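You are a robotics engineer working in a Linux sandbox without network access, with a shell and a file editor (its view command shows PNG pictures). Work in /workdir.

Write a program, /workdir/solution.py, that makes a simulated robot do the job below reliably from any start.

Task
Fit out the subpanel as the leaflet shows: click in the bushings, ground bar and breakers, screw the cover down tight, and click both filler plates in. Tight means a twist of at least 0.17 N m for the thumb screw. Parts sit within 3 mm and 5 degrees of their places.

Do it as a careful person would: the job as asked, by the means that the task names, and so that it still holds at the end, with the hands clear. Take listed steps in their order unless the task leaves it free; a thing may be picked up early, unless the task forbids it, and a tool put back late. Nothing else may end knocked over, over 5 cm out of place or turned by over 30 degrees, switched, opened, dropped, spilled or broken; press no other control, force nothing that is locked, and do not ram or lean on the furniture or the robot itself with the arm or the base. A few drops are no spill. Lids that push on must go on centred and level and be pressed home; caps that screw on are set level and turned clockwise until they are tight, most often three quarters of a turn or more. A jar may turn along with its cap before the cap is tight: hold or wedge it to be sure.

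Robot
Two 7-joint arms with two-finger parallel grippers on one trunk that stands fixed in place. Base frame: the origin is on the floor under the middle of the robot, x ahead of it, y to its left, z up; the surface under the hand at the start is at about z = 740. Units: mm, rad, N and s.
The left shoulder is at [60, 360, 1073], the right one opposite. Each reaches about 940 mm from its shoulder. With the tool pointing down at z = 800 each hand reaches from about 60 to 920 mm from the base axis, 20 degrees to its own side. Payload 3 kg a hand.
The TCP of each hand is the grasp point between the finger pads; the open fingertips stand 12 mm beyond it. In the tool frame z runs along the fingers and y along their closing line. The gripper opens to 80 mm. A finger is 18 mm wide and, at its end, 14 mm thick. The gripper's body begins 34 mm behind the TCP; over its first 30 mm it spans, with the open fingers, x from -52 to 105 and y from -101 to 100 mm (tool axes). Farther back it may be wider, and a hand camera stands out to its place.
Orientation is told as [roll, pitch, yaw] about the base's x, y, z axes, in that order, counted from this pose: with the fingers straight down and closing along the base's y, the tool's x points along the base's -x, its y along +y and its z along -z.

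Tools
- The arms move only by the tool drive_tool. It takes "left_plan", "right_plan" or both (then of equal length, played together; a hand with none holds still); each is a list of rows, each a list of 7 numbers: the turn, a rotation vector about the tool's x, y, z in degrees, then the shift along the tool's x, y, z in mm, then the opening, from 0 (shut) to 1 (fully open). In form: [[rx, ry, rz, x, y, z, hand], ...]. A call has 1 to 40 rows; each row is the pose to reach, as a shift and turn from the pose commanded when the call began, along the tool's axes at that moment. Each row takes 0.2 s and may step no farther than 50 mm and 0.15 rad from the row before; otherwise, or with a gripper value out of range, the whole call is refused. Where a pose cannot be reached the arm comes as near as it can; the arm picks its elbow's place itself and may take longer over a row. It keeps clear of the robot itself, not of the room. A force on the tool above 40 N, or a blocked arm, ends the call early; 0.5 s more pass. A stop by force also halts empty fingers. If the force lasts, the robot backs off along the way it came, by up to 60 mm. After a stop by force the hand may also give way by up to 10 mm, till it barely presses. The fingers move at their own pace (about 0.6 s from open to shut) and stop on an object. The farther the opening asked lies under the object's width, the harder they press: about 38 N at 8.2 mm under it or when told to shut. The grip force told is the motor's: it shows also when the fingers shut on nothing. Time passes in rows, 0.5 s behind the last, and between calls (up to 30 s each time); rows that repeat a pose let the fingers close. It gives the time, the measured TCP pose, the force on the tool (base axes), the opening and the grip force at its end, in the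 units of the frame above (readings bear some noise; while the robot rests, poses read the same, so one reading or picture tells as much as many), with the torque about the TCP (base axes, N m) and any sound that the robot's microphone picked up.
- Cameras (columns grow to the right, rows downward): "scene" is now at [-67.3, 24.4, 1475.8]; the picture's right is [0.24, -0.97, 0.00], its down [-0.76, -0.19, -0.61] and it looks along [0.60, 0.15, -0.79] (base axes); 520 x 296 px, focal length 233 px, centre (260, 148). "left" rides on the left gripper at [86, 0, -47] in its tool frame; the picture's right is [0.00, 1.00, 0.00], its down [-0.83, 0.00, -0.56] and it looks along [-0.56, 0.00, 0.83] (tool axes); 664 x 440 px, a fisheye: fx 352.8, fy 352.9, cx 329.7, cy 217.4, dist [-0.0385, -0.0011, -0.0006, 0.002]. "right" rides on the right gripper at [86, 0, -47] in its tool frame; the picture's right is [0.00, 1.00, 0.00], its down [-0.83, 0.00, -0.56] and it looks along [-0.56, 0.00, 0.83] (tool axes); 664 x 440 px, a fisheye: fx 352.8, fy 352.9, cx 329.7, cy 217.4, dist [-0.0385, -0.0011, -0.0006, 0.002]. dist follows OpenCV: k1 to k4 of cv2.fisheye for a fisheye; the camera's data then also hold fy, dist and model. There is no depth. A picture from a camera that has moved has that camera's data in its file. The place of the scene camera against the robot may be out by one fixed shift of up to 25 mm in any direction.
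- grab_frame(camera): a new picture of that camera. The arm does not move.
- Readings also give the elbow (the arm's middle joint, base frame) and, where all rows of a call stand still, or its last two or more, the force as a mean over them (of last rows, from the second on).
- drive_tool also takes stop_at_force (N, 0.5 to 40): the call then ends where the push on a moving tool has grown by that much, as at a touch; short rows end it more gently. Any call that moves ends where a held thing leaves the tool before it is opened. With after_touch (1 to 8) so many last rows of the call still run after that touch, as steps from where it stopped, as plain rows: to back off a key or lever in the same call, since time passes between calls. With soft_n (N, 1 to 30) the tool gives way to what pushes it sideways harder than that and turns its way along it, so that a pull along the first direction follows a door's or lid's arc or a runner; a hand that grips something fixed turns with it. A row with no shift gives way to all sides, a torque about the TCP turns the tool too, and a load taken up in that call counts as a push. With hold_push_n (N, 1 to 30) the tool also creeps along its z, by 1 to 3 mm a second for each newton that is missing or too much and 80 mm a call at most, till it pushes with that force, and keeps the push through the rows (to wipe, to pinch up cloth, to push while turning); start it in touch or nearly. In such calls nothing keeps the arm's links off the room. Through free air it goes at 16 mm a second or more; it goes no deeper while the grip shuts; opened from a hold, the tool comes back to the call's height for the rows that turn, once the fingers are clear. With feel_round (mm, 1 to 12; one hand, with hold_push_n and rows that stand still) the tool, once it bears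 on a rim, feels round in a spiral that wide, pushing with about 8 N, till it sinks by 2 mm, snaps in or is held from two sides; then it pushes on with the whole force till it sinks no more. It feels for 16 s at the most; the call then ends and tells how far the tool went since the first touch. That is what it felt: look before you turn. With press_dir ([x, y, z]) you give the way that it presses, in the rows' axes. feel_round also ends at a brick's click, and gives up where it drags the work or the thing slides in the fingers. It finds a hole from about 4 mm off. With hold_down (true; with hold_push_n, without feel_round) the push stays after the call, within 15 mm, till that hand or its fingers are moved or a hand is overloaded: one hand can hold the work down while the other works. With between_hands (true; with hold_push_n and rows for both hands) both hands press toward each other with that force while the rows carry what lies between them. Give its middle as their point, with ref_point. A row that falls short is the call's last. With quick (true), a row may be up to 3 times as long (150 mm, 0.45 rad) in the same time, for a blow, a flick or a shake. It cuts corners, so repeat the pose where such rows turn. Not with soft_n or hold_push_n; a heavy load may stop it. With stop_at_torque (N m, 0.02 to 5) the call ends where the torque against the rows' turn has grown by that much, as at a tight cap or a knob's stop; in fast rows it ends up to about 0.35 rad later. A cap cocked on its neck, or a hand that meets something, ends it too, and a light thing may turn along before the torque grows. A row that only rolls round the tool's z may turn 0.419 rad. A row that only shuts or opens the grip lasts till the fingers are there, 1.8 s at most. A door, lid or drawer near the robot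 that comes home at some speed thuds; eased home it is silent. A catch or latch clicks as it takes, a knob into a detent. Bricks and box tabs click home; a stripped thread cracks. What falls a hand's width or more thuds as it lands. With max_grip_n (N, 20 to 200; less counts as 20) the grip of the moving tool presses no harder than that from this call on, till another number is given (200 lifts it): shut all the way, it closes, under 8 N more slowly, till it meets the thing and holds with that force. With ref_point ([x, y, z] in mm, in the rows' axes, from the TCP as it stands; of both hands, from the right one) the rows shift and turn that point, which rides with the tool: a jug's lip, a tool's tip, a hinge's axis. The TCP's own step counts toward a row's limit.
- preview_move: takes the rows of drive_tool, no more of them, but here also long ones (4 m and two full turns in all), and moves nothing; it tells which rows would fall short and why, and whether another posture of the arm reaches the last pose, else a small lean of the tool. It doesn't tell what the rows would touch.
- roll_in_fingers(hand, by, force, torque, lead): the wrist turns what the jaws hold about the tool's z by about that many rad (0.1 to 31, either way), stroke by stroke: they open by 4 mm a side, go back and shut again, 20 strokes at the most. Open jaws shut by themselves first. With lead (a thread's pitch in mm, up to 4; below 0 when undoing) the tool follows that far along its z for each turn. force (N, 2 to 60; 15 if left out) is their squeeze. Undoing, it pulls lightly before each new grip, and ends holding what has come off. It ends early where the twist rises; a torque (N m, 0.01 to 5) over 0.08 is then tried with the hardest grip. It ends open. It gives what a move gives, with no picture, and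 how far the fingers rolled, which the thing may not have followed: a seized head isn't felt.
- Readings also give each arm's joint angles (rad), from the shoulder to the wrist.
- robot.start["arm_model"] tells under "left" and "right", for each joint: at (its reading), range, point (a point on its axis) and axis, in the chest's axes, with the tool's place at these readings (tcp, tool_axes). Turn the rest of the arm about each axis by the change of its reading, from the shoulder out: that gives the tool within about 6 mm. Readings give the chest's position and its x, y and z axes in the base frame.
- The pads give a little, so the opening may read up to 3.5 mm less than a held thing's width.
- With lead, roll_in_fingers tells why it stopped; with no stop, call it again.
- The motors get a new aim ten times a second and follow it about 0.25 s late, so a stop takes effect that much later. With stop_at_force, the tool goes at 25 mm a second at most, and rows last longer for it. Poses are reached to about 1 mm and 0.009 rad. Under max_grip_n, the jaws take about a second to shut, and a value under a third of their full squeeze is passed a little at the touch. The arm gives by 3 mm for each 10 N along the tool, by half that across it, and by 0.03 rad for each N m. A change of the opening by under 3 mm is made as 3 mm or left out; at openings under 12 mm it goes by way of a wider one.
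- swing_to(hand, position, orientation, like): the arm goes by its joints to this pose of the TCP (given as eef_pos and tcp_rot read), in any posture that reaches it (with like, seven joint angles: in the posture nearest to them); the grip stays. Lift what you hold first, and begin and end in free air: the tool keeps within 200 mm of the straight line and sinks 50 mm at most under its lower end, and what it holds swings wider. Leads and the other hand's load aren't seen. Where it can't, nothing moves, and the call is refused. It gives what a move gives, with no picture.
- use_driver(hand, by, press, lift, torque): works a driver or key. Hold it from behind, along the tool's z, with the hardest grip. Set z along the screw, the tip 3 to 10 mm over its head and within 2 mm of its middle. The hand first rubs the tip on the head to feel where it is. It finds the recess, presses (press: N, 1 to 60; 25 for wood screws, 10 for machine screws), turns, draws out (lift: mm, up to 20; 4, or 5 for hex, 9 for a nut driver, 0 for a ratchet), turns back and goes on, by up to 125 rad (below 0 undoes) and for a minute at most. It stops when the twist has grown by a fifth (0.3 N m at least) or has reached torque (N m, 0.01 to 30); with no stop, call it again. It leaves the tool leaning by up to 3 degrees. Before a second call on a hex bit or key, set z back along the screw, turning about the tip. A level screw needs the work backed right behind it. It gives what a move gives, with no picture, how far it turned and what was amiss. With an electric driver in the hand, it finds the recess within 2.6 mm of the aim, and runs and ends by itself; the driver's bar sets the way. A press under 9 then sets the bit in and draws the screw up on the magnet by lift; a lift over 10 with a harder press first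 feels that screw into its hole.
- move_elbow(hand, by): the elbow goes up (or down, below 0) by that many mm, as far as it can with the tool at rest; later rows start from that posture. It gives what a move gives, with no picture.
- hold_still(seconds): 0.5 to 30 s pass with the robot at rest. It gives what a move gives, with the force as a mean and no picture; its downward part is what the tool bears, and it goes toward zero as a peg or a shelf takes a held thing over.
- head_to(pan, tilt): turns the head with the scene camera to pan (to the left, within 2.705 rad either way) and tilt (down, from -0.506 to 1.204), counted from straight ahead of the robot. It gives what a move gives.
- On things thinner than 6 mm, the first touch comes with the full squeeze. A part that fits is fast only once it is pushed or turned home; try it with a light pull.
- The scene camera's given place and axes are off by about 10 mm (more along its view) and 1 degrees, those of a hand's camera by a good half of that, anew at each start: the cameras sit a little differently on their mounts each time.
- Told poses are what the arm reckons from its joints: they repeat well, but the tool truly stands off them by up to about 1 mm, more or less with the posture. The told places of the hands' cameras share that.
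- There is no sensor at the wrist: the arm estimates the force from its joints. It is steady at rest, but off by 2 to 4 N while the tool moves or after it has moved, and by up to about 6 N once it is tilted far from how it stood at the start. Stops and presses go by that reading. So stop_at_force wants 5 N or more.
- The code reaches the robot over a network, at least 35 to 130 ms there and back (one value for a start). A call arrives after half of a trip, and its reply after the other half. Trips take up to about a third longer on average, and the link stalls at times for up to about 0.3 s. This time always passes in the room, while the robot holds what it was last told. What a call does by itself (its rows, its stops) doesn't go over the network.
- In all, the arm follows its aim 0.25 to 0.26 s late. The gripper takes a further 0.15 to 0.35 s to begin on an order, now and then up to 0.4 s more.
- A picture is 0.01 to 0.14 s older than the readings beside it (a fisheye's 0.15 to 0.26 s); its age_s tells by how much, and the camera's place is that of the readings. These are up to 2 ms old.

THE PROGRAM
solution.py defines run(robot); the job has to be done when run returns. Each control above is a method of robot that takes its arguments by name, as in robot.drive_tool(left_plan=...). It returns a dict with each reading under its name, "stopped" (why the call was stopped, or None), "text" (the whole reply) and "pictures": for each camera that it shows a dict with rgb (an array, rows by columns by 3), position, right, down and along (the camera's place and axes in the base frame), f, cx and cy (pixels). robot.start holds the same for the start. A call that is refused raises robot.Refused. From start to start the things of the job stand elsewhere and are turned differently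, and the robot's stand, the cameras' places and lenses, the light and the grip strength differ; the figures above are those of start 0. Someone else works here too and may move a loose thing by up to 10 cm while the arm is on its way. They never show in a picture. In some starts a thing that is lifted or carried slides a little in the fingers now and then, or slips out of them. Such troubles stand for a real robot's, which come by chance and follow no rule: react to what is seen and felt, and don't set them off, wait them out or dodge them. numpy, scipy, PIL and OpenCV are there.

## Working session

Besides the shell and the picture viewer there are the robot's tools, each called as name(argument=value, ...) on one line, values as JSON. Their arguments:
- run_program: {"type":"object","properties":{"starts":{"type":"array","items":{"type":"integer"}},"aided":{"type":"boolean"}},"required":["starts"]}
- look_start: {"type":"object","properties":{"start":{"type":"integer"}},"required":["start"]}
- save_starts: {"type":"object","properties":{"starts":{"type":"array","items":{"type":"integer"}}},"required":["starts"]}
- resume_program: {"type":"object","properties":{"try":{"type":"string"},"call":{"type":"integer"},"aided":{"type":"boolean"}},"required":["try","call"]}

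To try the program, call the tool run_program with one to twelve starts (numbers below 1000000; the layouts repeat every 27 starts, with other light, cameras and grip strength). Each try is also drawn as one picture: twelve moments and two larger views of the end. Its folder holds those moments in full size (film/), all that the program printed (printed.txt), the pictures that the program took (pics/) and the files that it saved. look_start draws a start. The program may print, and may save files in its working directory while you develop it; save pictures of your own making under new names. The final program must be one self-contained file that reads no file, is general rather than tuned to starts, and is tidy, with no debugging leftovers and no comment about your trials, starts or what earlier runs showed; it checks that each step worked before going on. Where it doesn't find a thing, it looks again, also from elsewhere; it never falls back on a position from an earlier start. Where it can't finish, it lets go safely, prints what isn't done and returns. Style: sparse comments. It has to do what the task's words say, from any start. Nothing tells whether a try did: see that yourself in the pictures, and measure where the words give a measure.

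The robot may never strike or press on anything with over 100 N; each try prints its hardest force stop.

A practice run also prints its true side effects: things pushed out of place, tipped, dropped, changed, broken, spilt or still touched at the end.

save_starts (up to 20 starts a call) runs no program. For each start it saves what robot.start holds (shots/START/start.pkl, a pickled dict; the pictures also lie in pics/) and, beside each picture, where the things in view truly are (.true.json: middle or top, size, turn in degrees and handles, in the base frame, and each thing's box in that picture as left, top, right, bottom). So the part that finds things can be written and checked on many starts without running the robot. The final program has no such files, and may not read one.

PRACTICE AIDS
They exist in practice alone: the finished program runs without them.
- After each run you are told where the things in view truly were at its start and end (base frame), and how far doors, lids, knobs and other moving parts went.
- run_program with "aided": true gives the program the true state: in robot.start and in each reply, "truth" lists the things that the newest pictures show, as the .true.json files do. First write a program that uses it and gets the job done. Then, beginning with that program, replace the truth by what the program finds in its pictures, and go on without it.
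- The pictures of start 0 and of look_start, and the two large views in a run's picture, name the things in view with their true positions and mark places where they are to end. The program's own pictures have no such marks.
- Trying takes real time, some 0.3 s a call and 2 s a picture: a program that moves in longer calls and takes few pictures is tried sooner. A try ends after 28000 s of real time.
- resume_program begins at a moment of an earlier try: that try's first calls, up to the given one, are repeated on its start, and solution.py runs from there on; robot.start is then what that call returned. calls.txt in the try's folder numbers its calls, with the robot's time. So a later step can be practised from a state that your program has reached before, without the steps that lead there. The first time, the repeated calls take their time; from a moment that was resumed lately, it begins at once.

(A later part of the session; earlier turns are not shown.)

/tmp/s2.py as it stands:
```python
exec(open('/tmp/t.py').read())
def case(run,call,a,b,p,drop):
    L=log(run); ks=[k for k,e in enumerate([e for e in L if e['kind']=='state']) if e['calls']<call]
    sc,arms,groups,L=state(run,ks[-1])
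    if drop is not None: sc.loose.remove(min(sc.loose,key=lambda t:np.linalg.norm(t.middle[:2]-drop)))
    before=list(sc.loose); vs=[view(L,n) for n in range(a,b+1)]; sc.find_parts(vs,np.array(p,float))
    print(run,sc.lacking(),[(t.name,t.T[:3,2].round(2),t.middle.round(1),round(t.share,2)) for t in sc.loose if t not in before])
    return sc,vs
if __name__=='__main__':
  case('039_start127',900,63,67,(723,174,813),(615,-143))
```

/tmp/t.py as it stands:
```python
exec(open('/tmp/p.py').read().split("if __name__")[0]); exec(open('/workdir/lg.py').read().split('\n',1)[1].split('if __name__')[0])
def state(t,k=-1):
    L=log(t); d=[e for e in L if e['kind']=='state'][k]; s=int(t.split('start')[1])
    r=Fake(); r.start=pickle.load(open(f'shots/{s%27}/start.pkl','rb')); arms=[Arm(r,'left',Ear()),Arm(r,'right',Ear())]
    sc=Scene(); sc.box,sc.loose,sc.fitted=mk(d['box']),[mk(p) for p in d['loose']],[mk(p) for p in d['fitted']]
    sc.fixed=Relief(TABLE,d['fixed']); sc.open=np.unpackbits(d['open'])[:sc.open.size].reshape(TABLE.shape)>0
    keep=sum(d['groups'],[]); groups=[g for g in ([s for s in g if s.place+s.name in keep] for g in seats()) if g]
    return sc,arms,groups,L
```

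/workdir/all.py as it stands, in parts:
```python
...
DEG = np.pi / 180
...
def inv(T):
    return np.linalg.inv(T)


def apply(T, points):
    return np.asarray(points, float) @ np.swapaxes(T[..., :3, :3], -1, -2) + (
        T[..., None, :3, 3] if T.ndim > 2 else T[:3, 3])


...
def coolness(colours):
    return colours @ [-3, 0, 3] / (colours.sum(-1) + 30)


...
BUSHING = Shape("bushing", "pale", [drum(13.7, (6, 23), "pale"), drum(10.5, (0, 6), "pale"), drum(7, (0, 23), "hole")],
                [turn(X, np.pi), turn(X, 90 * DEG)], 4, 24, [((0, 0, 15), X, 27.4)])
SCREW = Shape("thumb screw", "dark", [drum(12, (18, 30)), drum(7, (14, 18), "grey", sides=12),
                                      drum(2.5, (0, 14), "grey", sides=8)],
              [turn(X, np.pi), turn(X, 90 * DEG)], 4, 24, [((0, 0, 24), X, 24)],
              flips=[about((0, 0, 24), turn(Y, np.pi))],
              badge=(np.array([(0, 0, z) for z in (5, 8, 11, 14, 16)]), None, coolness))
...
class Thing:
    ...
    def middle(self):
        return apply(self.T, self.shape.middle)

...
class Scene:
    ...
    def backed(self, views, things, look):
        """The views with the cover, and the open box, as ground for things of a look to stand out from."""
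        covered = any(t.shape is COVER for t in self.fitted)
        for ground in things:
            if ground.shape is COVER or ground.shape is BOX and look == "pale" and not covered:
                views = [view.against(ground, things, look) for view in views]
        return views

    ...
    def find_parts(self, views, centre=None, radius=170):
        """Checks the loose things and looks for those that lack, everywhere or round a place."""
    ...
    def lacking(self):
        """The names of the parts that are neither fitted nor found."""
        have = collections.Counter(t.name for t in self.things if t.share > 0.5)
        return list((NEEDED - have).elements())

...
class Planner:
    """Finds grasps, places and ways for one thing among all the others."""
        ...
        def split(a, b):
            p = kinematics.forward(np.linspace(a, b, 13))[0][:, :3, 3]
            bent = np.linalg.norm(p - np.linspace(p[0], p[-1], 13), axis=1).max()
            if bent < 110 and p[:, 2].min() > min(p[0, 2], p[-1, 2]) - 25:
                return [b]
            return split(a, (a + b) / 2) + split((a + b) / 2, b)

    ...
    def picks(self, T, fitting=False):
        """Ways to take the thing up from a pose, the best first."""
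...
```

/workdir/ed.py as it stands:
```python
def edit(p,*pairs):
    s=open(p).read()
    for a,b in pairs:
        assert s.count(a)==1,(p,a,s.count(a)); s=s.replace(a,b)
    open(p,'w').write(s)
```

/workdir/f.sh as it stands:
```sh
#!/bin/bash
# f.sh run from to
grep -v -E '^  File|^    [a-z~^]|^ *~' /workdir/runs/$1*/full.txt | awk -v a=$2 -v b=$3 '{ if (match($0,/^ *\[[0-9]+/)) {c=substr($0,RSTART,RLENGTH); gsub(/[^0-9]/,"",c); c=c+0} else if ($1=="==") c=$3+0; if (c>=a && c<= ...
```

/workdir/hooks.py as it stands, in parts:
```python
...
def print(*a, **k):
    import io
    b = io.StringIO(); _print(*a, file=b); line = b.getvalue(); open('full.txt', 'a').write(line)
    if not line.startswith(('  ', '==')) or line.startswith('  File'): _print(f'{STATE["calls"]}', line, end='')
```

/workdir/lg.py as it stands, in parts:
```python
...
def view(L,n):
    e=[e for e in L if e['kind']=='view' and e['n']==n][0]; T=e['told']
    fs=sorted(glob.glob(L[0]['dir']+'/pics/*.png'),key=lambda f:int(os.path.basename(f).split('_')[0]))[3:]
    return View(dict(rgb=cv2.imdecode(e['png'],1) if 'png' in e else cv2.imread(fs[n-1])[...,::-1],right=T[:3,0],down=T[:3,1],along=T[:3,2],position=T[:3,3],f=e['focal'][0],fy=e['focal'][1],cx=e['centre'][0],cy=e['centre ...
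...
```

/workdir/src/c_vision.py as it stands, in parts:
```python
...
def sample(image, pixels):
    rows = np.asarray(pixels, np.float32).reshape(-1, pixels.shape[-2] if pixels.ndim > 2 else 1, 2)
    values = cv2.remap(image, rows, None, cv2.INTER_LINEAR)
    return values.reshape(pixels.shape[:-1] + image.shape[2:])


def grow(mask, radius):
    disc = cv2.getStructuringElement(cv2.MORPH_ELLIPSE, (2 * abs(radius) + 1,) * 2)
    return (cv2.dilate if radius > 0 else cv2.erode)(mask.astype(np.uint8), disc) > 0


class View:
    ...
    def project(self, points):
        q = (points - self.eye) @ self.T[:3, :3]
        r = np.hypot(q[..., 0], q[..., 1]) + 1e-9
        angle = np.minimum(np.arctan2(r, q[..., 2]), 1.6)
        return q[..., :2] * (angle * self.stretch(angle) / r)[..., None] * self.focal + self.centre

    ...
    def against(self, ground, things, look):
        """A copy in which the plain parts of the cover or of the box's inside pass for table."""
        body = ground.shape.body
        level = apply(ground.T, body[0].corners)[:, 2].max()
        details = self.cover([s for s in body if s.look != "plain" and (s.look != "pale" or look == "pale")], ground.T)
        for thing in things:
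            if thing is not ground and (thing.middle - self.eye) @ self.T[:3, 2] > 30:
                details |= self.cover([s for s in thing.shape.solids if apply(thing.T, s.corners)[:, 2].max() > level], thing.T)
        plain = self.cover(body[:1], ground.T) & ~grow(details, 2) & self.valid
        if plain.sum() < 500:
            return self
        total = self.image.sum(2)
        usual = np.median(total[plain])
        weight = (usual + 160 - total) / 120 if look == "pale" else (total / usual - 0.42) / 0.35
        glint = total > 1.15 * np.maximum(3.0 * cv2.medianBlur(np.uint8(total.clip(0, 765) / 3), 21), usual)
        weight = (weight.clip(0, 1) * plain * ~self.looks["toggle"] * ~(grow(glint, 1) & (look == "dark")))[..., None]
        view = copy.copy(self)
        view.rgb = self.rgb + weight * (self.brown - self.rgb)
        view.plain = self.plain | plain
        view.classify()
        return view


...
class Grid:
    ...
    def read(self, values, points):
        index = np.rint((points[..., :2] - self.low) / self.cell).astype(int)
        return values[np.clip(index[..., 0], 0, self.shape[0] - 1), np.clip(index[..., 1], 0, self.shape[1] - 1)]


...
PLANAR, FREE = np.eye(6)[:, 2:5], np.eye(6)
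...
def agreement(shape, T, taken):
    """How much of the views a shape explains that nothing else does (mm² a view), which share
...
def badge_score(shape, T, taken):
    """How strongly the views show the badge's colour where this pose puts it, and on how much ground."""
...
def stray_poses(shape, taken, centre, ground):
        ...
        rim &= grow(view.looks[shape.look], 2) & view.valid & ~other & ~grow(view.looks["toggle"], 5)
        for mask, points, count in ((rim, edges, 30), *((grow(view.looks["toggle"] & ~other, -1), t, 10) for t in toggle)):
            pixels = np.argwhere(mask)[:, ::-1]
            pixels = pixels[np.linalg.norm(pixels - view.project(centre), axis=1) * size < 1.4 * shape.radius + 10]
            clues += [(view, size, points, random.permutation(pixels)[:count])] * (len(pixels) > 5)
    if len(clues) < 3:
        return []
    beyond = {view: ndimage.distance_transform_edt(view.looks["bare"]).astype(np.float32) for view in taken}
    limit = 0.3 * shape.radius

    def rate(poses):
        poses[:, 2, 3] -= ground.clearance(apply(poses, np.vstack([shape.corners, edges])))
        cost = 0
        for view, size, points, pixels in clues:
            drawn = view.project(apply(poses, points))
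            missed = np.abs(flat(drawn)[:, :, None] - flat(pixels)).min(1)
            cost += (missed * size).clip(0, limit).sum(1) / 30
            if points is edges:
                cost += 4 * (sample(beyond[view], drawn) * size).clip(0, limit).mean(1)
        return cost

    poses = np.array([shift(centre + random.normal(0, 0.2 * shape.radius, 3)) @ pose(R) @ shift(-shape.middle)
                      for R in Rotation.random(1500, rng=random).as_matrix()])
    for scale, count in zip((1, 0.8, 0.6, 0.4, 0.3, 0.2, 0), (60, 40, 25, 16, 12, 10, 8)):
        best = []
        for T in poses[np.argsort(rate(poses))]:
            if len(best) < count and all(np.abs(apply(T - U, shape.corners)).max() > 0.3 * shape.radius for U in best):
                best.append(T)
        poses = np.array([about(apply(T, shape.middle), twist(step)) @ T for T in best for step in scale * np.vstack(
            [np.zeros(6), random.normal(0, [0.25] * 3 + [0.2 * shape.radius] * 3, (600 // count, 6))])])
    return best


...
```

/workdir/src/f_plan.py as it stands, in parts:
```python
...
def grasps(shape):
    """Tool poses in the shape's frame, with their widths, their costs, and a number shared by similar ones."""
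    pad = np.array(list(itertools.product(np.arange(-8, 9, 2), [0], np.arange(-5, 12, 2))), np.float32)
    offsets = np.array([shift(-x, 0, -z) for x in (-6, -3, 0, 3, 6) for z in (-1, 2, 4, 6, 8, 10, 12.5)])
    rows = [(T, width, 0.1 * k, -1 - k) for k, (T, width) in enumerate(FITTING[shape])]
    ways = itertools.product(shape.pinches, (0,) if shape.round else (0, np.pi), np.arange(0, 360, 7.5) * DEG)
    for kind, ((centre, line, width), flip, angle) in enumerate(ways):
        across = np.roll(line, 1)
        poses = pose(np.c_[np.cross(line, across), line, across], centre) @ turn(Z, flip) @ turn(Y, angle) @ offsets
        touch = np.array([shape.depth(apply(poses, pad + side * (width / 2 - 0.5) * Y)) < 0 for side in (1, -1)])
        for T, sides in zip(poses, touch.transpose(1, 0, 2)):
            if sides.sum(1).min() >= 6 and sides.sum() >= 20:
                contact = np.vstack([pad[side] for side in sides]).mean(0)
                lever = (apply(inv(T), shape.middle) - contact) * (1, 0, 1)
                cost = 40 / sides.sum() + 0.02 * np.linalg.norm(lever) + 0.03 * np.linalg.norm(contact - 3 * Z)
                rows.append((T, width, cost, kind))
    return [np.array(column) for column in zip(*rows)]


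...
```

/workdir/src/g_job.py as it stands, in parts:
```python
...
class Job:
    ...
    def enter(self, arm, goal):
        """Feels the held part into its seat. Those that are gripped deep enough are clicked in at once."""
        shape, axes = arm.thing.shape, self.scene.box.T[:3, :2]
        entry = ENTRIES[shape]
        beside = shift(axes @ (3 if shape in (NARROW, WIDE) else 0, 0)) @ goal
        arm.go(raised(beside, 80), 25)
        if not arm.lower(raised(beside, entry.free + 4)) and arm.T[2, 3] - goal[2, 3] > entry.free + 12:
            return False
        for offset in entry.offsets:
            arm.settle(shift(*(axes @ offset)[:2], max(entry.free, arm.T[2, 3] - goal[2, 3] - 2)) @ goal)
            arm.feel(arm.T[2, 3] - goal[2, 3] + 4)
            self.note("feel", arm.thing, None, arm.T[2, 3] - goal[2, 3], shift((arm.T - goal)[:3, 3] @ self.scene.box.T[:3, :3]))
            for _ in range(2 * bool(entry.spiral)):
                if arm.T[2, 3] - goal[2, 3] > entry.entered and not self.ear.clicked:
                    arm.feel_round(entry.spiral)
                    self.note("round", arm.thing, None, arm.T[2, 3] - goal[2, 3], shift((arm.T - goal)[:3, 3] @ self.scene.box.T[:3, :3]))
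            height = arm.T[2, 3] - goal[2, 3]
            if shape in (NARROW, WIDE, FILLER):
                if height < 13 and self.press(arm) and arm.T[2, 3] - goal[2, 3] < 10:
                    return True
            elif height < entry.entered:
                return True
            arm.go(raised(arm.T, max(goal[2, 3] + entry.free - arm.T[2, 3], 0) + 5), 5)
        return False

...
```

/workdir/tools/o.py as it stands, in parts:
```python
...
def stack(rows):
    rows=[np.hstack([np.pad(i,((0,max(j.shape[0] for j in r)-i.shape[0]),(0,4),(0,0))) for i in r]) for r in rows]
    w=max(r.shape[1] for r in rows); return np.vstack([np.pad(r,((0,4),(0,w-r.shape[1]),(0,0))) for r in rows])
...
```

```bash
cd /workdir && export OMP_NUM_THREADS=1; python - <<'E'
from ed import edit
edit('src/c_vision.py',
("""    limit = 0.3 * shape.radius

""","""    limit = 0.3 * shape.radius
    telling = shape.corners * ((0, 0, 1) if shape.round else 1)

"""),
("""all(np.abs(apply(T - U, shape.corners)).max() > 0.3 * shape.radius for U in best):""",
 """all(np.abs(apply(T - U, telling)).max() > limit * (1 + 2 * shape.round) for U in best):"""))
E
cat >> /tmp/s2.py <<'E'
  _fit=fit
  def fit(shape,T,taken,freedom=PLANAR,reaches=(6,3,1.5)):
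    r=_fit(shape,T,taken,freedom,reaches)
    if freedom is FREE: print('  fit',shape.name,T[:3,2].round(2),r[0][:3,2].round(2),apply(r[0],shape.middle).round(1),round(r[1],2),np.round(agreement(shape,r[0],taken),2),np.round(badge_score(shape,r[0],taken),2) if shape.badge else '')
    return r
  case('039_start127',900,63,67,(723,174,813),(615,-143))
  case('030_start19',185,34,38,(695,7,880),(796,-245))
  case('030_start19',400,61,65,(695,57,880),(370,8))
E
python /tmp/s2.py
```

```text
039_start127 [] [('thumb screw', array([ 0.89, -0.43, -0.17]), array([713. , 178.8, 825.3]), np.float64(0.78))]
  fit thumb screw [ 0.17 -0.31 -0.93] [ 0.14 -0.31 -0.94] [721.7 177.  829.8] 0.32 [325.52   0.79   0.09] [-0.06 11.44]
  fit thumb screw [-0.06  0.6  -0.8 ] [-0.08  0.59 -0.8 ] [724.2 168.4 830.9] 0.42 [300.01   0.78   0.11] [-0.15 11.31]
  fit thumb screw [-0.91  0.36  0.18] [-0.89  0.43  0.17] [729.  171.1 822.4] 0.78 [361.8    0.85   0.08] [-0.36  7.21]
  fit thumb screw [ 0.35 -0.92  0.18] [ 0.33 -0.93  0.18] [721.  181.2 821.4] 0.35 [289.52   0.78   0.11] [-0.17  6.09]
  fit thumb screw [0.95 0.24 0.21] [0.96 0.2  0.2 ] [715.3 172.1 820.7] 0.4 [278.06   0.78   0.13] [-0.19  6.74]
  fit thumb screw [-0.37 -0.8   0.47] [-0.38 -0.82  0.43] [726.2 180.8 819. ] 0.29 [289.47   0.77   0.11] [-0.2   4.75]
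  fit thumb screw [0.22 0.96 0.19] [0.28 0.94 0.2 ] [722.6 167.9 822. ] 0.33 [260.06   0.75   0.13] [-0.15  6.45]
  fit thumb screw [ 0.77  0.19 -0.61] [ 0.79  0.18 -0.59] [713.  173.7 830. ] 0.3 [197.68   0.74   0.18] [-0.21 10.46]
039_start127 [] [('thumb screw', array([ 0.89, -0.43, -0.17]), array([713. , 178.8, 825.3]), np.float64(0.78))]
  fit thumb screw [ 0.1  -0.08  0.99] [ 0.09 -0.07  0.99] [695.    7.5 825.9] 0.7 [276.19   0.56   0.04] [1. 0.]
  fit thumb screw [0.3  0.61 0.73] [0.28 0.6  0.75] [692.8   0.6 827.5] 0.52 [229.14   0.57   0.08] [-0.35  2.24]
  fit thumb screw [-0.07 -0.73  0.68] [-0.08 -0.7   0.71] [697.   14.1 826.6] 0.44 [192.32   0.54   0.1 ] [-0.36  2.94]
  fit thumb screw [ 0.77 -0.1   0.63] [ 0.73 -0.11  0.68] [689.3   7.7 827.6] 0.45 [220.81   0.58   0.09] [-0.33  2.99]
  fit thumb screw [ 0.11 -0.86 -0.5 ] [ 0.08 -0.89 -0.45] [698.8  12.8 830.2] 0.25 [135.05   0.56   0.15] [-0.12 10.44]
  fit thumb screw [-0.42  0.83 -0.38] [-0.39  0.85 -0.36] [701.6   2.6 829.4] 0.25 [168.53   0.61   0.14] [-0.11 10.25]
  fit thumb screw [ 0.85 -0.32 -0.41] [ 0.88 -0.3  -0.37] [691.2  12.1 830. ] 0.27 [113.19   0.54   0.16] [-0.14  9.55]
  fit thumb screw [-0.95  0.04 -0.32] [-0.96  0.06 -0.26] [702.4   8.7 828.8] 0.24 [179.38   0.65   0.15] [-0.12  9.7 ]
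030_start19 [] [('thumb screw', array([ 0.09, -0.07,  0.99]), array([695. ,   7.5, 825.9]), np.float64(0.7))]
  fit filler plate [-0.01  0.1   1.  ] [-0.03  0.02  1.  ] [695.9  59.9 821.7] 0.82 [741.18   0.89   0.01] 
  fit filler plate [ 0.   -0.11  0.99] [-0.03  0.02  1.  ] [695.9  59.9 821.7] 0.82 [744.28   0.89   0.01] 
  fit filler plate [0.12 0.44 0.89] [0.08 0.4  0.91] [695.7  62.4 821. ] 0.59 [682.     0.86   0.04] 
  fit filler plate [0.21 0.08 0.97] [-0.03  0.02  1.  ] [695.9  59.9 821.7] 0.82 [740.44   0.89   0.01] 
  fit filler plate [-0.09 -0.33  0.94] [-0.1  -0.19  0.98] [695.5  58.2 821.1] 0.73 [717.62   0.87   0.02] 
  fit filler plate [ 0.14 -0.23  0.96] [-0.05 -0.02  1.  ] [695.9  59.6 821.5] 0.8 [740.21   0.88   0.01] 
  fit filler plate [-0.2   0.13  0.97] [-0.03  0.02  1.  ] [695.9  59.9 821.8] 0.83 [740.49   0.89   0.01] 
  fit filler plate [ 0.18  0.74 -0.65] [ 0.15  0.65 -0.74] [692.9  60.9 820.4] 0.31 [409.69   0.73   0.13] 
030_start19 [] [('filler plate', array([-0.03,  0.02,  1.  ]), array([695.9,  59.9, 821.8]), np.float64(0.83))]
```

```bash
cd /workdir && export OMP_NUM_THREADS=1; cat > /tmp/s3.py <<'E'
exec(open('/tmp/s2.py').read().split("if __name__")[0])
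sc,vs=case('039_start127',900,63,67,(723,174,813),(615,-143))
t=sc.loose[-1]; sure=[u for u in sc.things if u is not t]; bv=sc.backed(vs,sure,'dark')
for T in (t.T,t.T@SCREW.flips[0]):
  print(T[:3,2])
  for v,b in zip(vs,bv):
    px=v.project(apply(T,SCREW.badge[0])); tot=v.image.sum(2); g=np.hypot(*np.gradient(tot))
    print(sample(tot,px).round(),'usual',np.median(tot[b.plain]).round(),'grad',sample(g,px).round(),coolness(sample(b.image,px)).round(2))
p=np.array([725,172,820.]); ims=[[]]
for v in bv[:4]:
    c=v.project(p); r=40/np.linalg.norm(v.eye-p)*v.focal[0]; s=150/r; M=np.array([[s,0,150-s*c[0]],[0,s,150-s*c[1]]])
    ims[-1].append(cv2.warpAffine(v.rgb[...,::-1].astype(np.uint8).copy(),M,(300,300),flags=cv2.INTER_NEAREST))
cv2.imwrite('/tmp/a.png',stack(ims))
E
python /tmp/s3.py
```

```text
039_start127 [] [('thumb screw', array([ 0.89, -0.43, -0.17]), array([713. , 178.8, 825.3]), np.float64(0.78))]
[ 0.89 -0.43 -0.17]
[358. 341. 332. 175. 158.] usual 387.0 grad [ 4.  5.  1. 46. 10.] [-0.48 -0.48 -0.48 -0.16 -0.03]
[333. 334. 297. 254. 200.] usual 397.0 grad [ 2.  4. 14. 10. 38.] [-0.48 -0.48 -0.45 -0.33 -0.17]
[264. 222.  88.  77.  83.] usual 402.0 grad [12.  7. 38.  1.  3.] [-0.35 -0.24 -0.02 -0.01 -0.03]
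[296. 287. 250. 198. 120.] usual 403.0 grad [ 2.  7.  4. 34.  5.] [-0.44 -0.41 -0.3  -0.15 -0.08]
[380. 366. 331. 308. 135.] usual 456.0 grad [ 3.  8.  6. 18. 46.] [-0.01 -0.44 -0.42 -0.34 -0.04]
[-0.89  0.43  0.17]
[342. 262. 327. 238. 286.] usual 387.0 grad [15. 19. 26. 26. 15.] [-0.48 -0.39 -0.47 -0.35 -0.43]
[297. 226. 249. 366. 140.] usual 397.0 grad [ 9. 19. 52. 71. 23.] [-0.44 -0.27 -0.34 -0.45 -0.06]
[295. 222. 165. 169. 163.] usual 402.0 grad [48. 51.  4.  3.  2.] [-0.43 -0.26 -0.   -0.02  0.01]
[230. 178. 335. 124. 130.] usual 403.0 grad [55.  8. 57. 10.  8.] [-0.29 -0.13 -0.44 -0.02 -0.03]
[318. 315. 261. 239. 367.] usual 456.0 grad [39. 57. 36. 64. 27.] [-0.39 -0.37 -0.22 -0.22 -0.48]
```

View /tmp/a.png

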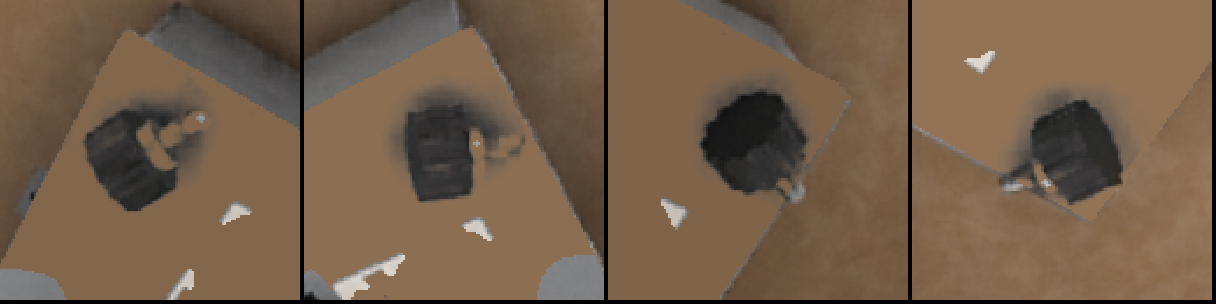

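```bash
cd /workdir && export OMP_NUM_THREADS=1; python - <<'E'
from ed import edit
edit('src/c_vision.py',
("""        glint = total > 1.15 * np.maximum(3.0 * cv2.medianBlur(np.uint8(total.clip(0, 765) / 3), 21), usual)
        weight = (weight.clip(0, 1) * plain * ~self.looks["toggle"] * ~(grow(glint, 1) & (look == "dark")))[..., None]
""","""        metal = grow(np.hypot(*np.gradient(total)) > 0.05 * usual, 1) & ~grow(grow(total < 0.5 * usual, -2), 6)
        weight = (weight.clip(0, 1) * plain * ~self.looks["toggle"] * ~(metal & (look == "dark")))[..., None]
"""))
E
python /tmp/s3.py; python /tmp/s2.py | grep -v "  fit"
```

```text
039_start127 [] [('thumb screw', array([-0.88,  0.44,  0.17]), array([729. , 171. , 822.5]), np.float64(0.75))]
[-0.88  0.44  0.17]
[344. 258. 324. 240. 286.] usual 387.0 grad [13. 17. 27. 27. 16.] [-0.01 -0.1  -0.12 -0.13 -0.15]
[295. 229. 250. 366. 140.] usual 397.0 grad [11. 21. 50. 70. 24.] [-0.18 -0.23 -0.19 -0.46 -0.06]
[307. 230. 165. 169. 163.] usual 402.0 grad [39. 55.  4.  3.  2.] [-0.19 -0.27  0.   -0.02  0.01]
[223. 179. 335. 124. 129.] usual 403.0 grad [54.  8. 54. 11.  8.] [-0.28 -0.13 -0.44 -0.02 -0.03]
[310. 306. 259. 242. 367.] usual 456.0 grad [38. 56. 37. 64. 27.] [-0.05 -0.35 -0.21 -0.19 -0.35]
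[ 0.88 -0.44 -0.17]
[359. 343. 332. 174. 155.] usual 387.0 grad [ 4.  5.  1. 50. 11.] [-0.48 -0.48 -0.48 -0.17 -0.03]
[332. 332. 295. 252. 195.] usual 397.0 grad [ 2.  4. 14. 10. 38.] [-0.48 -0.48 -0.44 -0.32 -0.16]
[263. 224.  89.  77.  84.] usual 402.0 grad [12.  8. 35.  2.  2.] [-0.35 -0.24 -0.01 -0.01 -0.03]
[295. 288. 250. 202. 121.] usual 403.0 grad [ 2.  8.  4. 33.  5.] [-0.44 -0.41 -0.3  -0.16 -0.08]
[379. 367. 331. 309. 147.] usual 456.0 grad [ 3.  9.  5. 19. 44.] [-0.02 -0.46 -0.42 -0.34 -0.04]
039_start127 [] [('thumb screw', array([-0.88,  0.44,  0.17]), array([729. , 171. , 822.5]), np.float64(0.75))]
039_start127 [] [('thumb screw', array([-0.88,  0.44,  0.17]), array([729. , 171. , 822.5]), np.float64(0.75))]
030_start19 [] [('thumb screw', array([0.22, 0.01, 0.98]), array([694. ,   6.8, 826. ]), np.float64(0.68))]
030_start19 [] [('filler plate', array([-0.03,  0.01,  1.  ]), array([695.8,  59.9, 821.8]), np.float64(0.9))]
```

View /tmp/a.png

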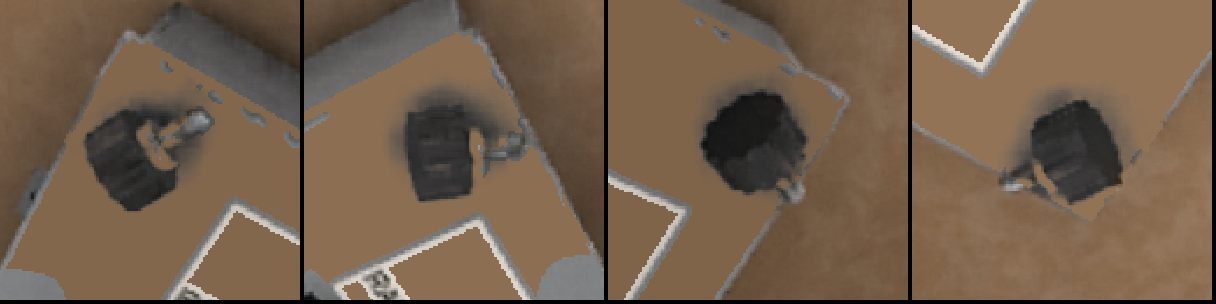

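```bash
cd /workdir && ./f.sh 039_start126 150 200 170; echo; ./f.sh 039_start125 535 625 170; grep -B4 -A2 "passed its limit" runs/039_start1{29,30}/full.txt | cut -d- -f2- | cut -c1-170
```

```text
   [157|33] touch 1.0 [-90.3  71.4  40.5]
   [158|33] press (12, False) [-90.9  71.7  40.5]
      [159] drive_tool heard: snap 
   [159|33] press (20, True) [-90.3  71.4  39.4]
== call 162 t=303 wall=362 bushing
  pick bushing left [ 428. -336.  770.] tilt 0 w 27.4 
   [170|34] pick 1.0 [-0.4 -0.9  0. ] [ 0.   0.  -0.1]
   [173|34] miss 0.0 [-0.2 -0.2 -0.8] [0.  0.  0.3]
the left hand did not get hold of the bushing
   [194|39] look [] [ 428.4 -336.4  751.5] [0. 0. 0.]
== call 194 t=352 wall=393 bushing
  pick bushing right [ 455. -409.  770.] tilt 0 w 27.4 
   [198|40] pick 1.0 [-0.3 -0.4  0. ] [0.  0.  0.7]
  install  right [662.   1. 775.] tilt 0 w 27.4 hole 3

   [535|67] down 2.18 [-1.3  0.8 -1.8] [0.3 0.1 0.1]
== call 538 t=933 wall=800 green double breaker
  pick green double breaker right [370.  70. 794.] tilt 0 w 42.0 
   [542|68] pick 1.0 [-0.2 -0.5  0. ] [ 0. -0.  0.]
   [545|68] miss 0.0 [ 0.8 -0.2  0.2] [ 0.1  0.2 -0.1]
the right hand did not get hold of the green double breaker
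   [566|73] look [] [370.  70. 773.] [0. 0. 0.]
== call 566 t=971 wall=830 green double breaker
  pick green double breaker right [328.  -9. 794.] tilt 0 w 42.0 
   [573|74] pick 1.0 [-0.2  0.7  0. ] [0.  0.  0.2]
  install  right [591. 137. 821.] tilt 0 w 42.0 slot 3
   [586|74] feel 8.6 [-1.7  0.8  8.6] [0. 0. 0.]
      [587] drive_tool stopped in row 2 (right hand): it sank and bears again, or is held from two sides 
   [587|74] round 2.6 [-0.6 -0.8  2.6] [0. 0. 0.]
   [588|74] press (12, False) [-57.   -0.8  83.5]
      [589] drive_tool heard: snap 
   [589|74] press (20, True) [-58.   -1.   81.9]
== call 594 t=1026 wall=872 red breaker
  pick red breaker right [ 716. -464.  758.] tilt 30 w 42 
   [598|75] pick 0.94 [ 0.   0.1 -1.2] [ 0.6 -0.   0. ]
   [601|75] met [ 1.3  1.5 -3.5] [-3.3 -0.9 -6.5] [ 0.3 -0.  -0.2]
the right hand met something on its way to the red breaker
   [618|80] look [] [ 712.7 -440.5  749. ] [0. 0. 0.]
== call 618 t=1059 wall=897 red breaker
  pick red breaker right [ 717. -462.  756.] tilt 7 w 42 
   [622|81] pick 0.93 [ 0.   0.1 -0.6] [ 0.5 -0.   0. ]
  put_down  right [362.  40. 795.] tilt 82 w 42 
   [438|49] feel 1.2 [0.1 0.  1.2] [0. 0. 0.]
   [439|49] press (12, False) [-56.8   0.   81.7]
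   [440|49] press (20, False) [-57.1   0.1  81.7]
      [441] drive_tool heard: snap 
runs/039_start129/full.txt:      [441] drive_tool stopped in row 8 (right hand): the force on the tool passed its limit at 51 N (the readings are from after the stop) 
   [441|49] press (28, True) [-56.8  -0.5  80.6]
== call 446 t=811 wall=716 red breaker
-
== call 1066 t=2370 wall=1797 thumb screw
  pick thumb screw right [360.  75. 758.] tilt 22 w 24 
   [1070|85] pick 0.9 [-0.5  0.  -0. ] [0.  0.4 0. ]
  install  right [502. 324. 828.] tilt 67 w 24 corner 4
runs/039_start129/full.txt:      [1084] drive_tool stopped in row 11 (right hand): the force on the tool passed its limit at 40 N (the readings are from after the stop) 
   [1085|85] feel 1.11 [1.1 0.3 1.1] [0. 0. 0.]
      [1100] roll_in_fingers stopped: the twist at the wrist rose to the torque asked for [507.1 323.2 832.1]
-
   [966|98] press (12, False) [69.6  1.7 88.4]
   [967|98] press (20, False) [69.9  1.8 88.2]
   [968|98] press (28, False) [70.3  1.7 88. ]
      [969] drive_tool heard: snap 
runs/039_start130/full.txt:      [969] drive_tool stopped in row 13 (left hand): the force on the tool passed its limit at 46 N (the readings are from after the stop) 
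   [969|98] press (36, True) [70.  -0.  86.1]
== call 974 t=1800 wall=1405 cover
-
   [1247|104] touch -0.6 [85.2  0.3 99.2]
   [1248|104] press (12, False) [85.5  0.2 99.3]
   [1249|104] press (20, False) [85.6  0.3 99.3]
   [1250|104] press (28, False) [86.   0.3 99.2]
runs/039_start130/full.txt:      [1251] drive_tool stopped in row 13 (right hand): the force on the tool passed its limit at 44 N (the readings are from after the stop) 
   [1251|104] press (36, False) [86.2  1.6 99.3]
   [1259|104] touch -0.3 [66.9  9.4 93.2]
```

```bash
cd /workdir && ./f.sh 039_start130 950 1010 150 | grep -v "stopped in row 2"; echo ...; ./f.sh 039_start130 1015 1040 150;  echo ...; ./f.sh 039_start130 1180 1320 150
```

```text
   [950|98] pick 0.98 [0.4 0.1 0. ] [0.  0.  0.1]
  install  left [590.  12. 820.] tilt 0 w 42 slot 10
   [963|98] feel 7.8 [ 1.2 -0.1  7.8] [0. 0. 0.]
   [964|98] round 7.7 [0.8 0.8 7.7] [0. 0. 0.]
   [965|98] round 7.9 [0.9 1.7 7.9] [0. 0. 0.]
   [966|98] press (12, False) [69.6  1.7 88.4]
   [967|98] press (20, False) [69.9  1.8 88.2]
   [968|98] press (28, False) [70.3  1.7 88. ]
      [969] drive_tool heard: snap 
      [969] drive_tool stopped in row 13 (left hand): the force on the tool passed its limit at 46 N (the readings are from after the stop) 
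   [969|98] press (36, True) [70.  -0.  86.1]
== call 974 t=1800 wall=1405 cover
  pick cover left [605. 442. 773.] tilt 0 w 14 
   [978|99] pick 1.0 [-0.5 -0.2  0. ] [ 0.   0.  -0.1]
  install  left [545.  81. 835.] tilt 0 w 14 the box
   [991|99] feel 8.6 [-0.   0.4  8.6] [0. 0. 0.]
   [992|99] round -1.2 [-0.  -0.2 -1.2] [0. 0. 0.]
   [1003|99] touch 0.3 [-119.6  -74.2   83.3]
...
   [1019|99] touch 0.7 [120.   75.7  83.7]
   [1027|99] touch 0.4 [119.9 -74.8  83.4]
== call 1029 t=1904 wall=1507 thumb screw
  pick thumb screw right [ 780. -405.  772.] tilt 0 w 24 
   [1036|100] pick 0.94 [-0.4  0.3  0. ] [0.  0.  0.1]
  install  right [508. 225. 834.] tilt 0 w 24 corner 4
...
   [1181|103] pick 0.91 [0.2 0.5 0. ] [0.  0.  0.1]
  install  left [673. 225. 833.] tilt 0 w 24 corner 1
   [1195|103] feel 8.4 [ 0.5 -0.1  8.4] [0. 0. 0.]
      [1196] drive_tool stopped in row 2 (left hand): it sank and bears again, or is held from two sides 
   [1196|103] round 2.1 [ 1.7 -0.7  2.1] [0. 0. 0.]
      [1208] roll_in_fingers stopped: the twist at the wrist rose to the torque asked for [673.3 222.8 830.9]
   [1208|103] roll the twist at the wrist rose to the torque asked for [-141.9   83.1   90.9]
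   [1210|103] twist (None, 23.5, ['left_wrist_torque: [-0.12, -0.34, 0.08]']) [-141.8   83.1   91. ]
== call 1213 t=2825 wall=2129 filler plate
  pick filler plate right [368. 220. 760.] tilt 0 w 24 
   [1220|104] pick 0.79 [-0.4  0.1  0. ] [0.  0.  0.2]
  install  right [590.  -7. 826.] tilt 0 w 24 slot 11
      [1233] drive_tool heard: pop 
   [1234|104] feel 4.0 [0.3 0.1 4. ] [0. 0. 0.]
      [1235] drive_tool stopped in row 2 (right hand): it sank and bears again, or is held from two sides 
   [1235|104] round 0.3 [ 2.2 -0.9  0.3] [0. 0. 0.]
   [1236|104] press (12, False) [90.3 -0.7 86.4]
      [1237] drive_tool heard: snap 
   [1237|104] press (20, True) [89.7 -0.7 85.3]
   [1247|104] touch -0.6 [85.2  0.3 99.2]
   [1248|104] press (12, False) [85.5  0.2 99.3]
   [1249|104] press (20, False) [85.6  0.3 99.3]
   [1250|104] press (28, False) [86.   0.3 99.2]
      [1251] drive_tool stopped in row 13 (right hand): the force on the tool passed its limit at 44 N (the readings are from after the stop) 
   [1251|104] press (36, False) [86.2  1.6 99.3]
   [1259|104] touch -0.3 [66.9  9.4 93.2]
      [1260] drive_tool heard: snap 
   [1260|104] press (12, True) [67.   9.4 93.3]
== call 1263 t=2917 wall=2203 filler plate
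  pick filler plate left [777. 138. 762.] tilt 14 w 5 
   [1270|105] pick 0.91 [-0.7 -0.6  0. ] [0. 0. 0.]
  put_down  left [368.  36. 763.] tilt 14 w 5 
   [1280|105] down -0.1 [-0.   0.4  0.1] [0.3 0.2 0.1]
== call 1283 t=2956 wall=2230 filler plate
  pick filler plate right [372.  39. 760.] tilt 0 w 24 
   [1290|106] pick 0.81 [ 0.1 -0.   0. ] [-0.  -0.   0.2]
  install  right [590. -26. 826.] tilt 0 w 24 slot 12
   [1304|106] feel 7.5 [-1.  -0.2  7.5] [0. 0. 0.]
      [1305] drive_tool stopped in row 2 (right hand): it sank and bears again, or is held from two sides 
   [1305|106] round 0.9 [ 0.8 -0.6  0.9] [0. 0. 0.]
   [1306|106] press (12, False) [107.7  -0.5  86.5]
      [1307] drive_tool heard: snap 
   [1307|106] press (20, True) [108.1  -0.5  85.1]
END call 1314 t 3012.9 wall 2280 caught 15 MB 604
```

```bash
cd /workdir && export OMP_NUM_THREADS=1; python - <<'E'
from ed import edit
edit('src/f_plan.py',
("""                cost = 40 / sides.sum() + 0.02 * np.linalg.norm(lever) + 0.03 * np.linalg.norm(contact - 3 * Z)
""","""                cost = 40 / sides.sum() + 0.02 * np.linalg.norm(lever) + 0.03 * np.linalg.norm(contact - 3 * Z)
                cost += 0.4 * shape.round * np.clip(np.abs(pad[sides[0], 0]).max() * abs(T[2, 2]) - 4, 0, 4)
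"""))
edit('src/g_job.py',
("""            elif height < entry.entered:
                return True
""","""            elif height < entry.entered:
                return shape is not SCREW or height > -1.5
"""))
E
python - <<'E'
exec(open('/tmp/t.py').read())
for sh in (SCREW,BUSHING):
    P,w,c,k=grasps(sh)
    for a in (0,22.5,45,90):
        s=[i for i in range(len(P)) if abs(np.arccos(np.clip(-P[i][2,2],-1,1))/DEG-a)<1 and P[i][0,2]>=0]
        s=sorted(s,key=lambda i:c[i])
        print(sh.name,a,' '.join(f"({apply(inv(P[i]),sh.pinches[0][0])[0]:.0f},{apply(inv(P[i]),sh.pinches[0][0])[2]:.0f}):{c[i]:.1f}" for i in s[::3]))
E
cat > /tmp/s4.py <<'E'
exec(open('/tmp/t.py').read())
ims=[]
for run,ns in (('030_start2',(33,35,108,110)),('030_start12',(41,43,112,114))):
    sc,arms,groups,L=state(run,0); row=[]
    for n in ns:
        v=view(L,n); p=sc.box.middle; c=v.project(p); r=170/np.linalg.norm(v.eye-p)*v.focal[0]; s=200/r
        row.append(cv2.warpAffine((255*(v.rgb[...,::-1]/255.)**0.75).astype(np.uint8),np.array([[s,0,200-s*c[0]],[0,s,200-s*c[1]]]),(400,400),flags=cv2.INTER_CUBIC))
    ims.append(row)
cv2.imwrite('/tmp/a.png',stack(ims))
E
python /tmp/s4.py
```

```text
thumb screw 0 (0,8):0.0 (0,6):1.4 (-3,2):1.9 (3,4):1.9 (0,10):2.0 (-3,8):2.1 (3,10):2.4 (-6,2):3.1 (6,4):3.1 (-6,-1):3.3 (6,8):3.3
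thumb screw 22.5 (0,2):1.2 (0,4):1.2 (0,-1):1.4 (-0,8):1.4 (-3,2):1.9 (3,4):1.9 (3,2):1.9 (3,6):1.9 (3,8):2.1 (3,8):2.1 (0,13):2.4 (3,10):2.4 (-3,-1):2.7 (6,2):2.8 (6,4):2.8 (-6,2):2.8 (6,6):2.8 (6,-1):3.0 (-6,8):3.0 (-6,8):3.0 (-6,10):3.5 (-6,12):3.8
thumb screw 45 (0,-1):1.3 (0,2):1.5 (-0,6):1.5 (0,8):1.7 (3,2):1.8 (-3,4):1.8 (-3,6):1.9 (3,6):1.9 (-3,8):2.0 (0,10):2.0 (6,-1):2.2 (3,-1):2.2 (3,10):2.3 (3,10):2.3 (-6,4):2.4 (-6,4):2.4 (6,2):2.5 (-6,6):2.5 (6,8):2.6 (-6,10):2.9
thumb screw 90 (-3,2):1.1 (3,4):1.1 (3,2):1.1 (3,6):1.1 (-3,8):1.2 (3,8):1.2 (0,2):1.2 (0,6):1.3 (-3,-1):1.4 (3,-1):1.4 (-3,10):1.5 (6,4):1.6 (6,6):1.6 (-6,4):1.6 (6,8):1.6 (6,6):1.6 (-6,8):1.7 (0,10):1.7 (-6,-1):2.1 (-6,10):2.1
bushing 0 (0,15):0.0 (0,-1):1.0 (-3,2):1.6 (3,2):1.6 (3,-1):1.7 (-3,8):1.9 (-3,10):2.1 (3,12):2.4 (6,2):2.7 (6,-1):2.8 (-6,8):3.0 (6,10):3.3
bushing 22.5 (0,6):1.0 (0,8):1.1 (0,10):1.4 (0,4):1.4 (3,10):1.9 (3,2):2.1 (-3,4):2.2 (-3,4):2.2 (3,-1):2.3 (-3,6):2.3 (-6,2):2.3 (6,-1):2.4 (0,12):2.4 (-6,2):2.4 (3,8):2.5 (3,8):2.5 (6,6):2.5 (-6,-1):2.6 (6,8):2.6 (3,10):2.7 (6,10):2.9 (6,10):3.1 (-3,12):3.3 (6,12):3.8
bushing 45 (0,2):1.3 (0,4):1.3 (-3,2):1.5 (3,-1):1.5 (0,-1):1.5 (-3,-1):1.5 (3,4):1.5 (-0,8):1.5 (-6,4):1.6 (3,6):1.6 (6,4):1.6 (-6,2):1.7 (6,6):1.7 (6,-1):1.7 (0,10):1.8 (-6,8):1.8 (3,12):1.9 (6,8):1.9 (3,10):2.0 (-6,-1):2.0 (0,12):2.3 (6,10):2.3 (6,12):2.9
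bushing 90 (0,2):0.7 (0,4):0.7 (0,6):0.8 (-3,8):0.8 (3,2):0.8 (-3,4):0.9 (3,6):0.9 (3,8):0.9 (-6,2):0.9 (3,8):1.0 (0,-1):1.0 (-6,8):1.0 (3,-1):1.1 (3,-1):1.2 (-6,2):1.2 (6,4):1.2 (-6,6):1.3 (-6,-1):1.3 (6,10):1.3 (0,12):1.5 (-6,10):1.7 (-3,12):1.7 (6,12):1.9 (6,12):2.4
```

View /tmp/a.png

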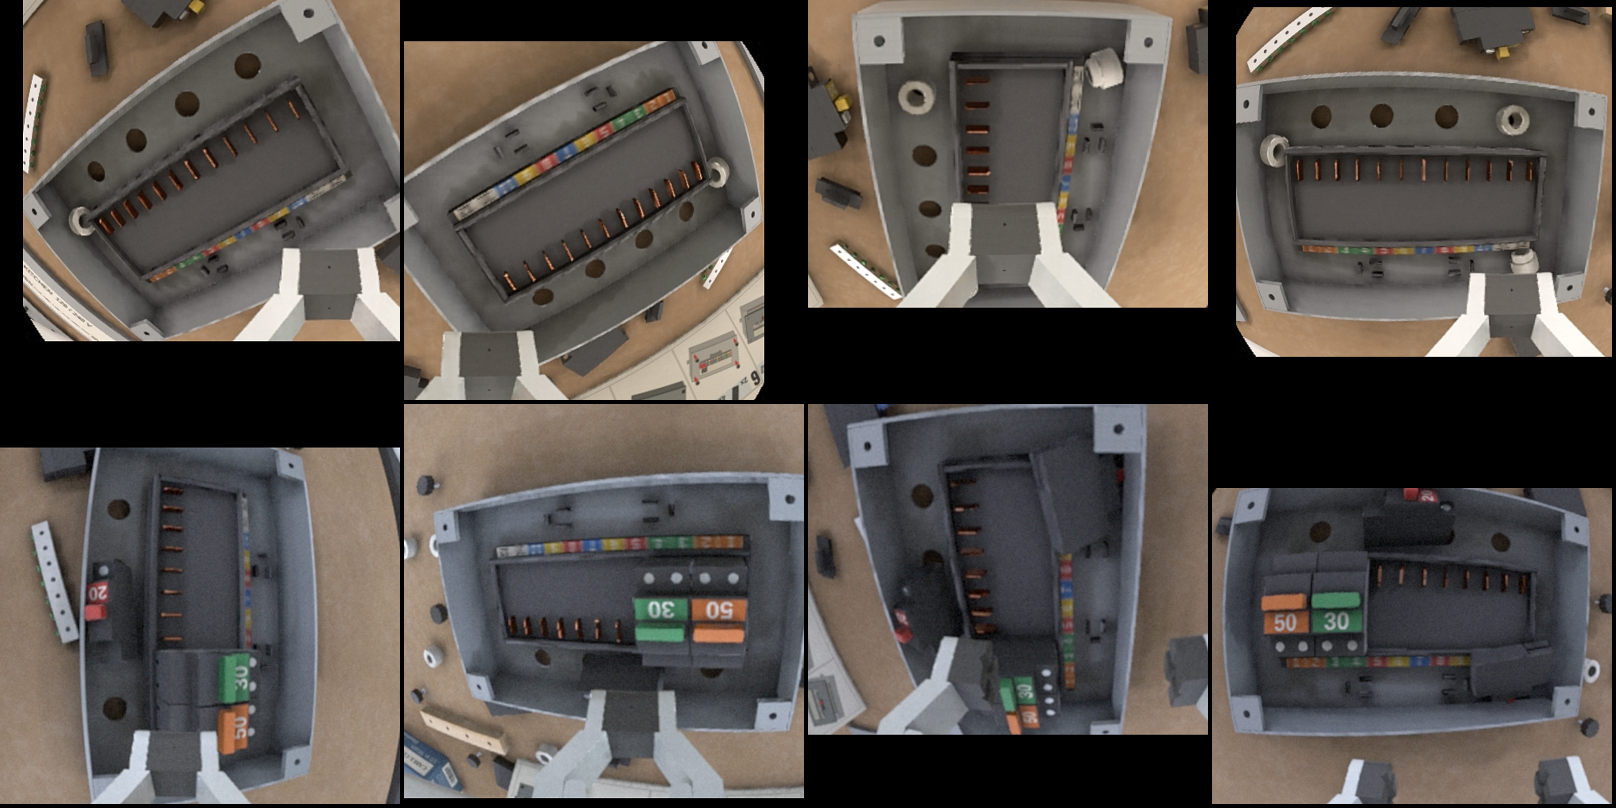

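```bash
cd /workdir && export OMP_NUM_THREADS=1; cat > /tmp/sl.py <<'E'
import glob,re,numpy as np
for f in sorted(glob.glob('/workdir/runs/0[2-9]*/full.txt')):
    ls=open(f).read().splitlines()
    if any('DROP' in l for l in ls): continue
    for i,l in enumerate(ls):
        if 'slipped out' in l:
            prev=[m for m in ls[:i] if m.startswith(('  pick','  install','  put_down','  pass_over'))][-1]
            why=[m for m in ls[max(0,i-3):i] if 'left the tool' in m]
            look=[m for m in ls[i:] if '] look' in m][:1]
            print(f.split('/')[3][:3],f.split('start')[1].split('/')[0],l.split('slipped')[0][4:-1][-12:],'|',prev.split()[0],why[0].split()[1] if why else '','|',re.sub(r'\s+',' ',look[0].split('look')[1])[:-11] if look else '')
E
python /tmp/sl.py | tail -70
cat > /tmp/s5.py <<'E'
exec(open('/tmp/s2.py').read().split("if __name__")[0])
L=log('030_start2'); 
for call,a,b,p in ((111,33,37,(568,-79,900)),(394,108,112,(602,-60,900))):
    l=[l for l in open('runs/030_start2/full.txt') if 'pick bushing' in l]
    k=[k for k,e in enumerate([e for e in L if e['kind']=='state']) if e['calls']<call][-1]
    sc,arms,groups,_=state('030_start2',k); drop=np.array(l[k].split('[')[1].split(']')[0].split(),float)[:2]
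    sc.loose.remove(min(sc.loose,key=lambda t:np.linalg.norm(t.middle[:2]-drop))); before=list(sc.loose)
    vs=[view(L,n) for n in range(a,b+1)]; sc.find_parts(vs,np.array(p,float),250)
    for t in sc.loose:
        if t not in before:
            print(t.name,t.T[:3,2].round(2),apply(inv(sc.box.T),t.middle).round(),t.share)
            for m in (1,0.4): print([(p.arm.side,p.T[:3,2].round(2),round(p.cost,1)) for p in Planner(sc,arms,t,margin=m).picks(t.T)[:3]])
    print(sc.lacking())
E
python /tmp/s5.py
```

```text
028 90 bushing | install swing_to |  [] [ 471.2 -420.2 894.3]
028 90 bushing | install swing_to |  [] [ 805.5 -150.1 926.5]
028 93 bushing | install swing_to |  [] [ 736.1 -232.3 905.8]
029 90 llow breaker | pick drive_tool |  [] [ 339.9 -139.2 918.1]
029 90 llow breaker | install drive_tool |  [] [ 470.7 -269.1 920.3]
029 90 llow breaker | put_down swing_to |  [] [ 470.7 -269.1 920.3]
029 90 blue breaker | put_down drive_tool |  [] [370.3 -11.2 881.9]
029 93 bushing | install swing_to |  [] [ 736.3 -230.5 906.6]
029 93 ground bar | pick drive_tool |  ['yellow breaker'] [462.7 339.8 853.1]
029 93 uble breaker | install swing_to |  ['orange double breaker', 'yellow breaker'] [406.3 85.7 973.5]
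031 104 bushing | install swing_to |  [] [383.3 107.4 899.9]
031 104 bushing | pick drive_tool |  [] [372.4 135.3 885.3]
031 104 bushing | put_down swing_to |  ['bushing'] [350.5 -3.4 893.2]
031 104 red breaker | install swing_to |  [] [352.4 -34. 960.9]
031 104 red breaker | pick  |  [] [371.2 131.5 794.2]
031 104 llow breaker | install swing_to |  ['yellow breaker'] [361.8 90. 922.3]
031 104 blue breaker | put_down drive_tool |  ['blue breaker'] [370.4 79.7 845.5]
031 106 bushing | install swing_to |  [] [ 444.2 -241. 896.5]
031 106 uble breaker | install swing_to |  ['orange double breaker'] [309.8 229.4 951.7]
031 107 red breaker | install swing_to |  [] [452.4 130.2 966.2]
031 107 llow breaker | install swing_to |  [] [490.1 195.3 949.7]
031 107 filler plate | install swing_to |  [] [ 446. -167.3 926.9]
031 107 filler plate | pick drive_tool |  [] [372.6 70.2 882.5]
032 112 ground bar | pick drive_tool |  [] [739.4 229.6 837.6]
032 112 uble breaker | put_down swing_to |  [] [380.8 80.5 905.1]
032 112 uble breaker | put_down drive_tool |  [] [375.5 135.7 798.7]
032 112 blue breaker | put_down drive_tool |  [] [ 368.4 -104.2 880.1]
032 112 red breaker | put_down drive_tool |  [] [ 360.6 -109.9 795.3]
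032 112 cover | pick drive_tool |  [] [733.2 456.4 863. ]
035 117 bushing | install swing_to |  [] [ 722.5 -394.3 910.3]
035 117 bushing | pick drive_tool |  [] [ 819.4 -482.5 865.4]
035 117 uble breaker | pick drive_tool |  [] [371.9 38.8 882. ]
035 117 red breaker | pick drive_tool |  [] [368.1 12.1 794.1]
035 117 blue breaker | install swing_to |  [] [ 429.3 -387. 934.5]
035 117 blue breaker | put_down swing_to |  [] [ 412.3 -304.7 843.9]
035 117 thumb screw | pick drive_tool |  [] [759. -49.6 786.1]
036 117 uble breaker | install swing_to |  [] [411.3 -43.8 938.7]
038 117 red breaker | pick drive_tool |  [] [368.6 160.1 882.6]
038 117 llow breaker | pick drive_tool |  [] [ 369.8 -167.2 919.3]
038 119 uble breaker | pick drive_tool |  [] [ 731.4 -217.2 793.9]
039 125 ground bar | pick drive_tool |  [] [780. 221.3 853.3]
039 125 uble breaker | pick drive_tool |  [] [ 679.7 -329.5 795. ]
039 125 uble breaker | pick drive_tool |  [] [ 677.8 -327. 878.5]
039 125 blue breaker | install swing_to |  [] [355.4 102.4 924.3]
039 125 blue breaker | install swing_to |  [] [413.3 104.9 923.1]
039 130 uble breaker | install swing_to |  [] [399.2 95.5 939.9]
['bushing']
bushing [-1.    0.04  0.04] [ 12. -80.  38.] 0.40069686411149824
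[('left', array([-0.3 ,  0.01, -0.95]), np.float64(1.4)), ('right', array([-0.3 ,  0.01, -0.95]), np.float64(1.4)), ('left', array([-0.42,  0.01, -0.91]), np.float64(1.5))]
[('left', array([-0.3 ,  0.01, -0.95]), np.float64(1.4)), ('right', array([-0.3 ,  0.01, -0.95]), np.float64(1.4)), ('left', array([-0.42,  0.01, -0.91]), np.float64(1.5))]
['bushing', 'bushing']
```

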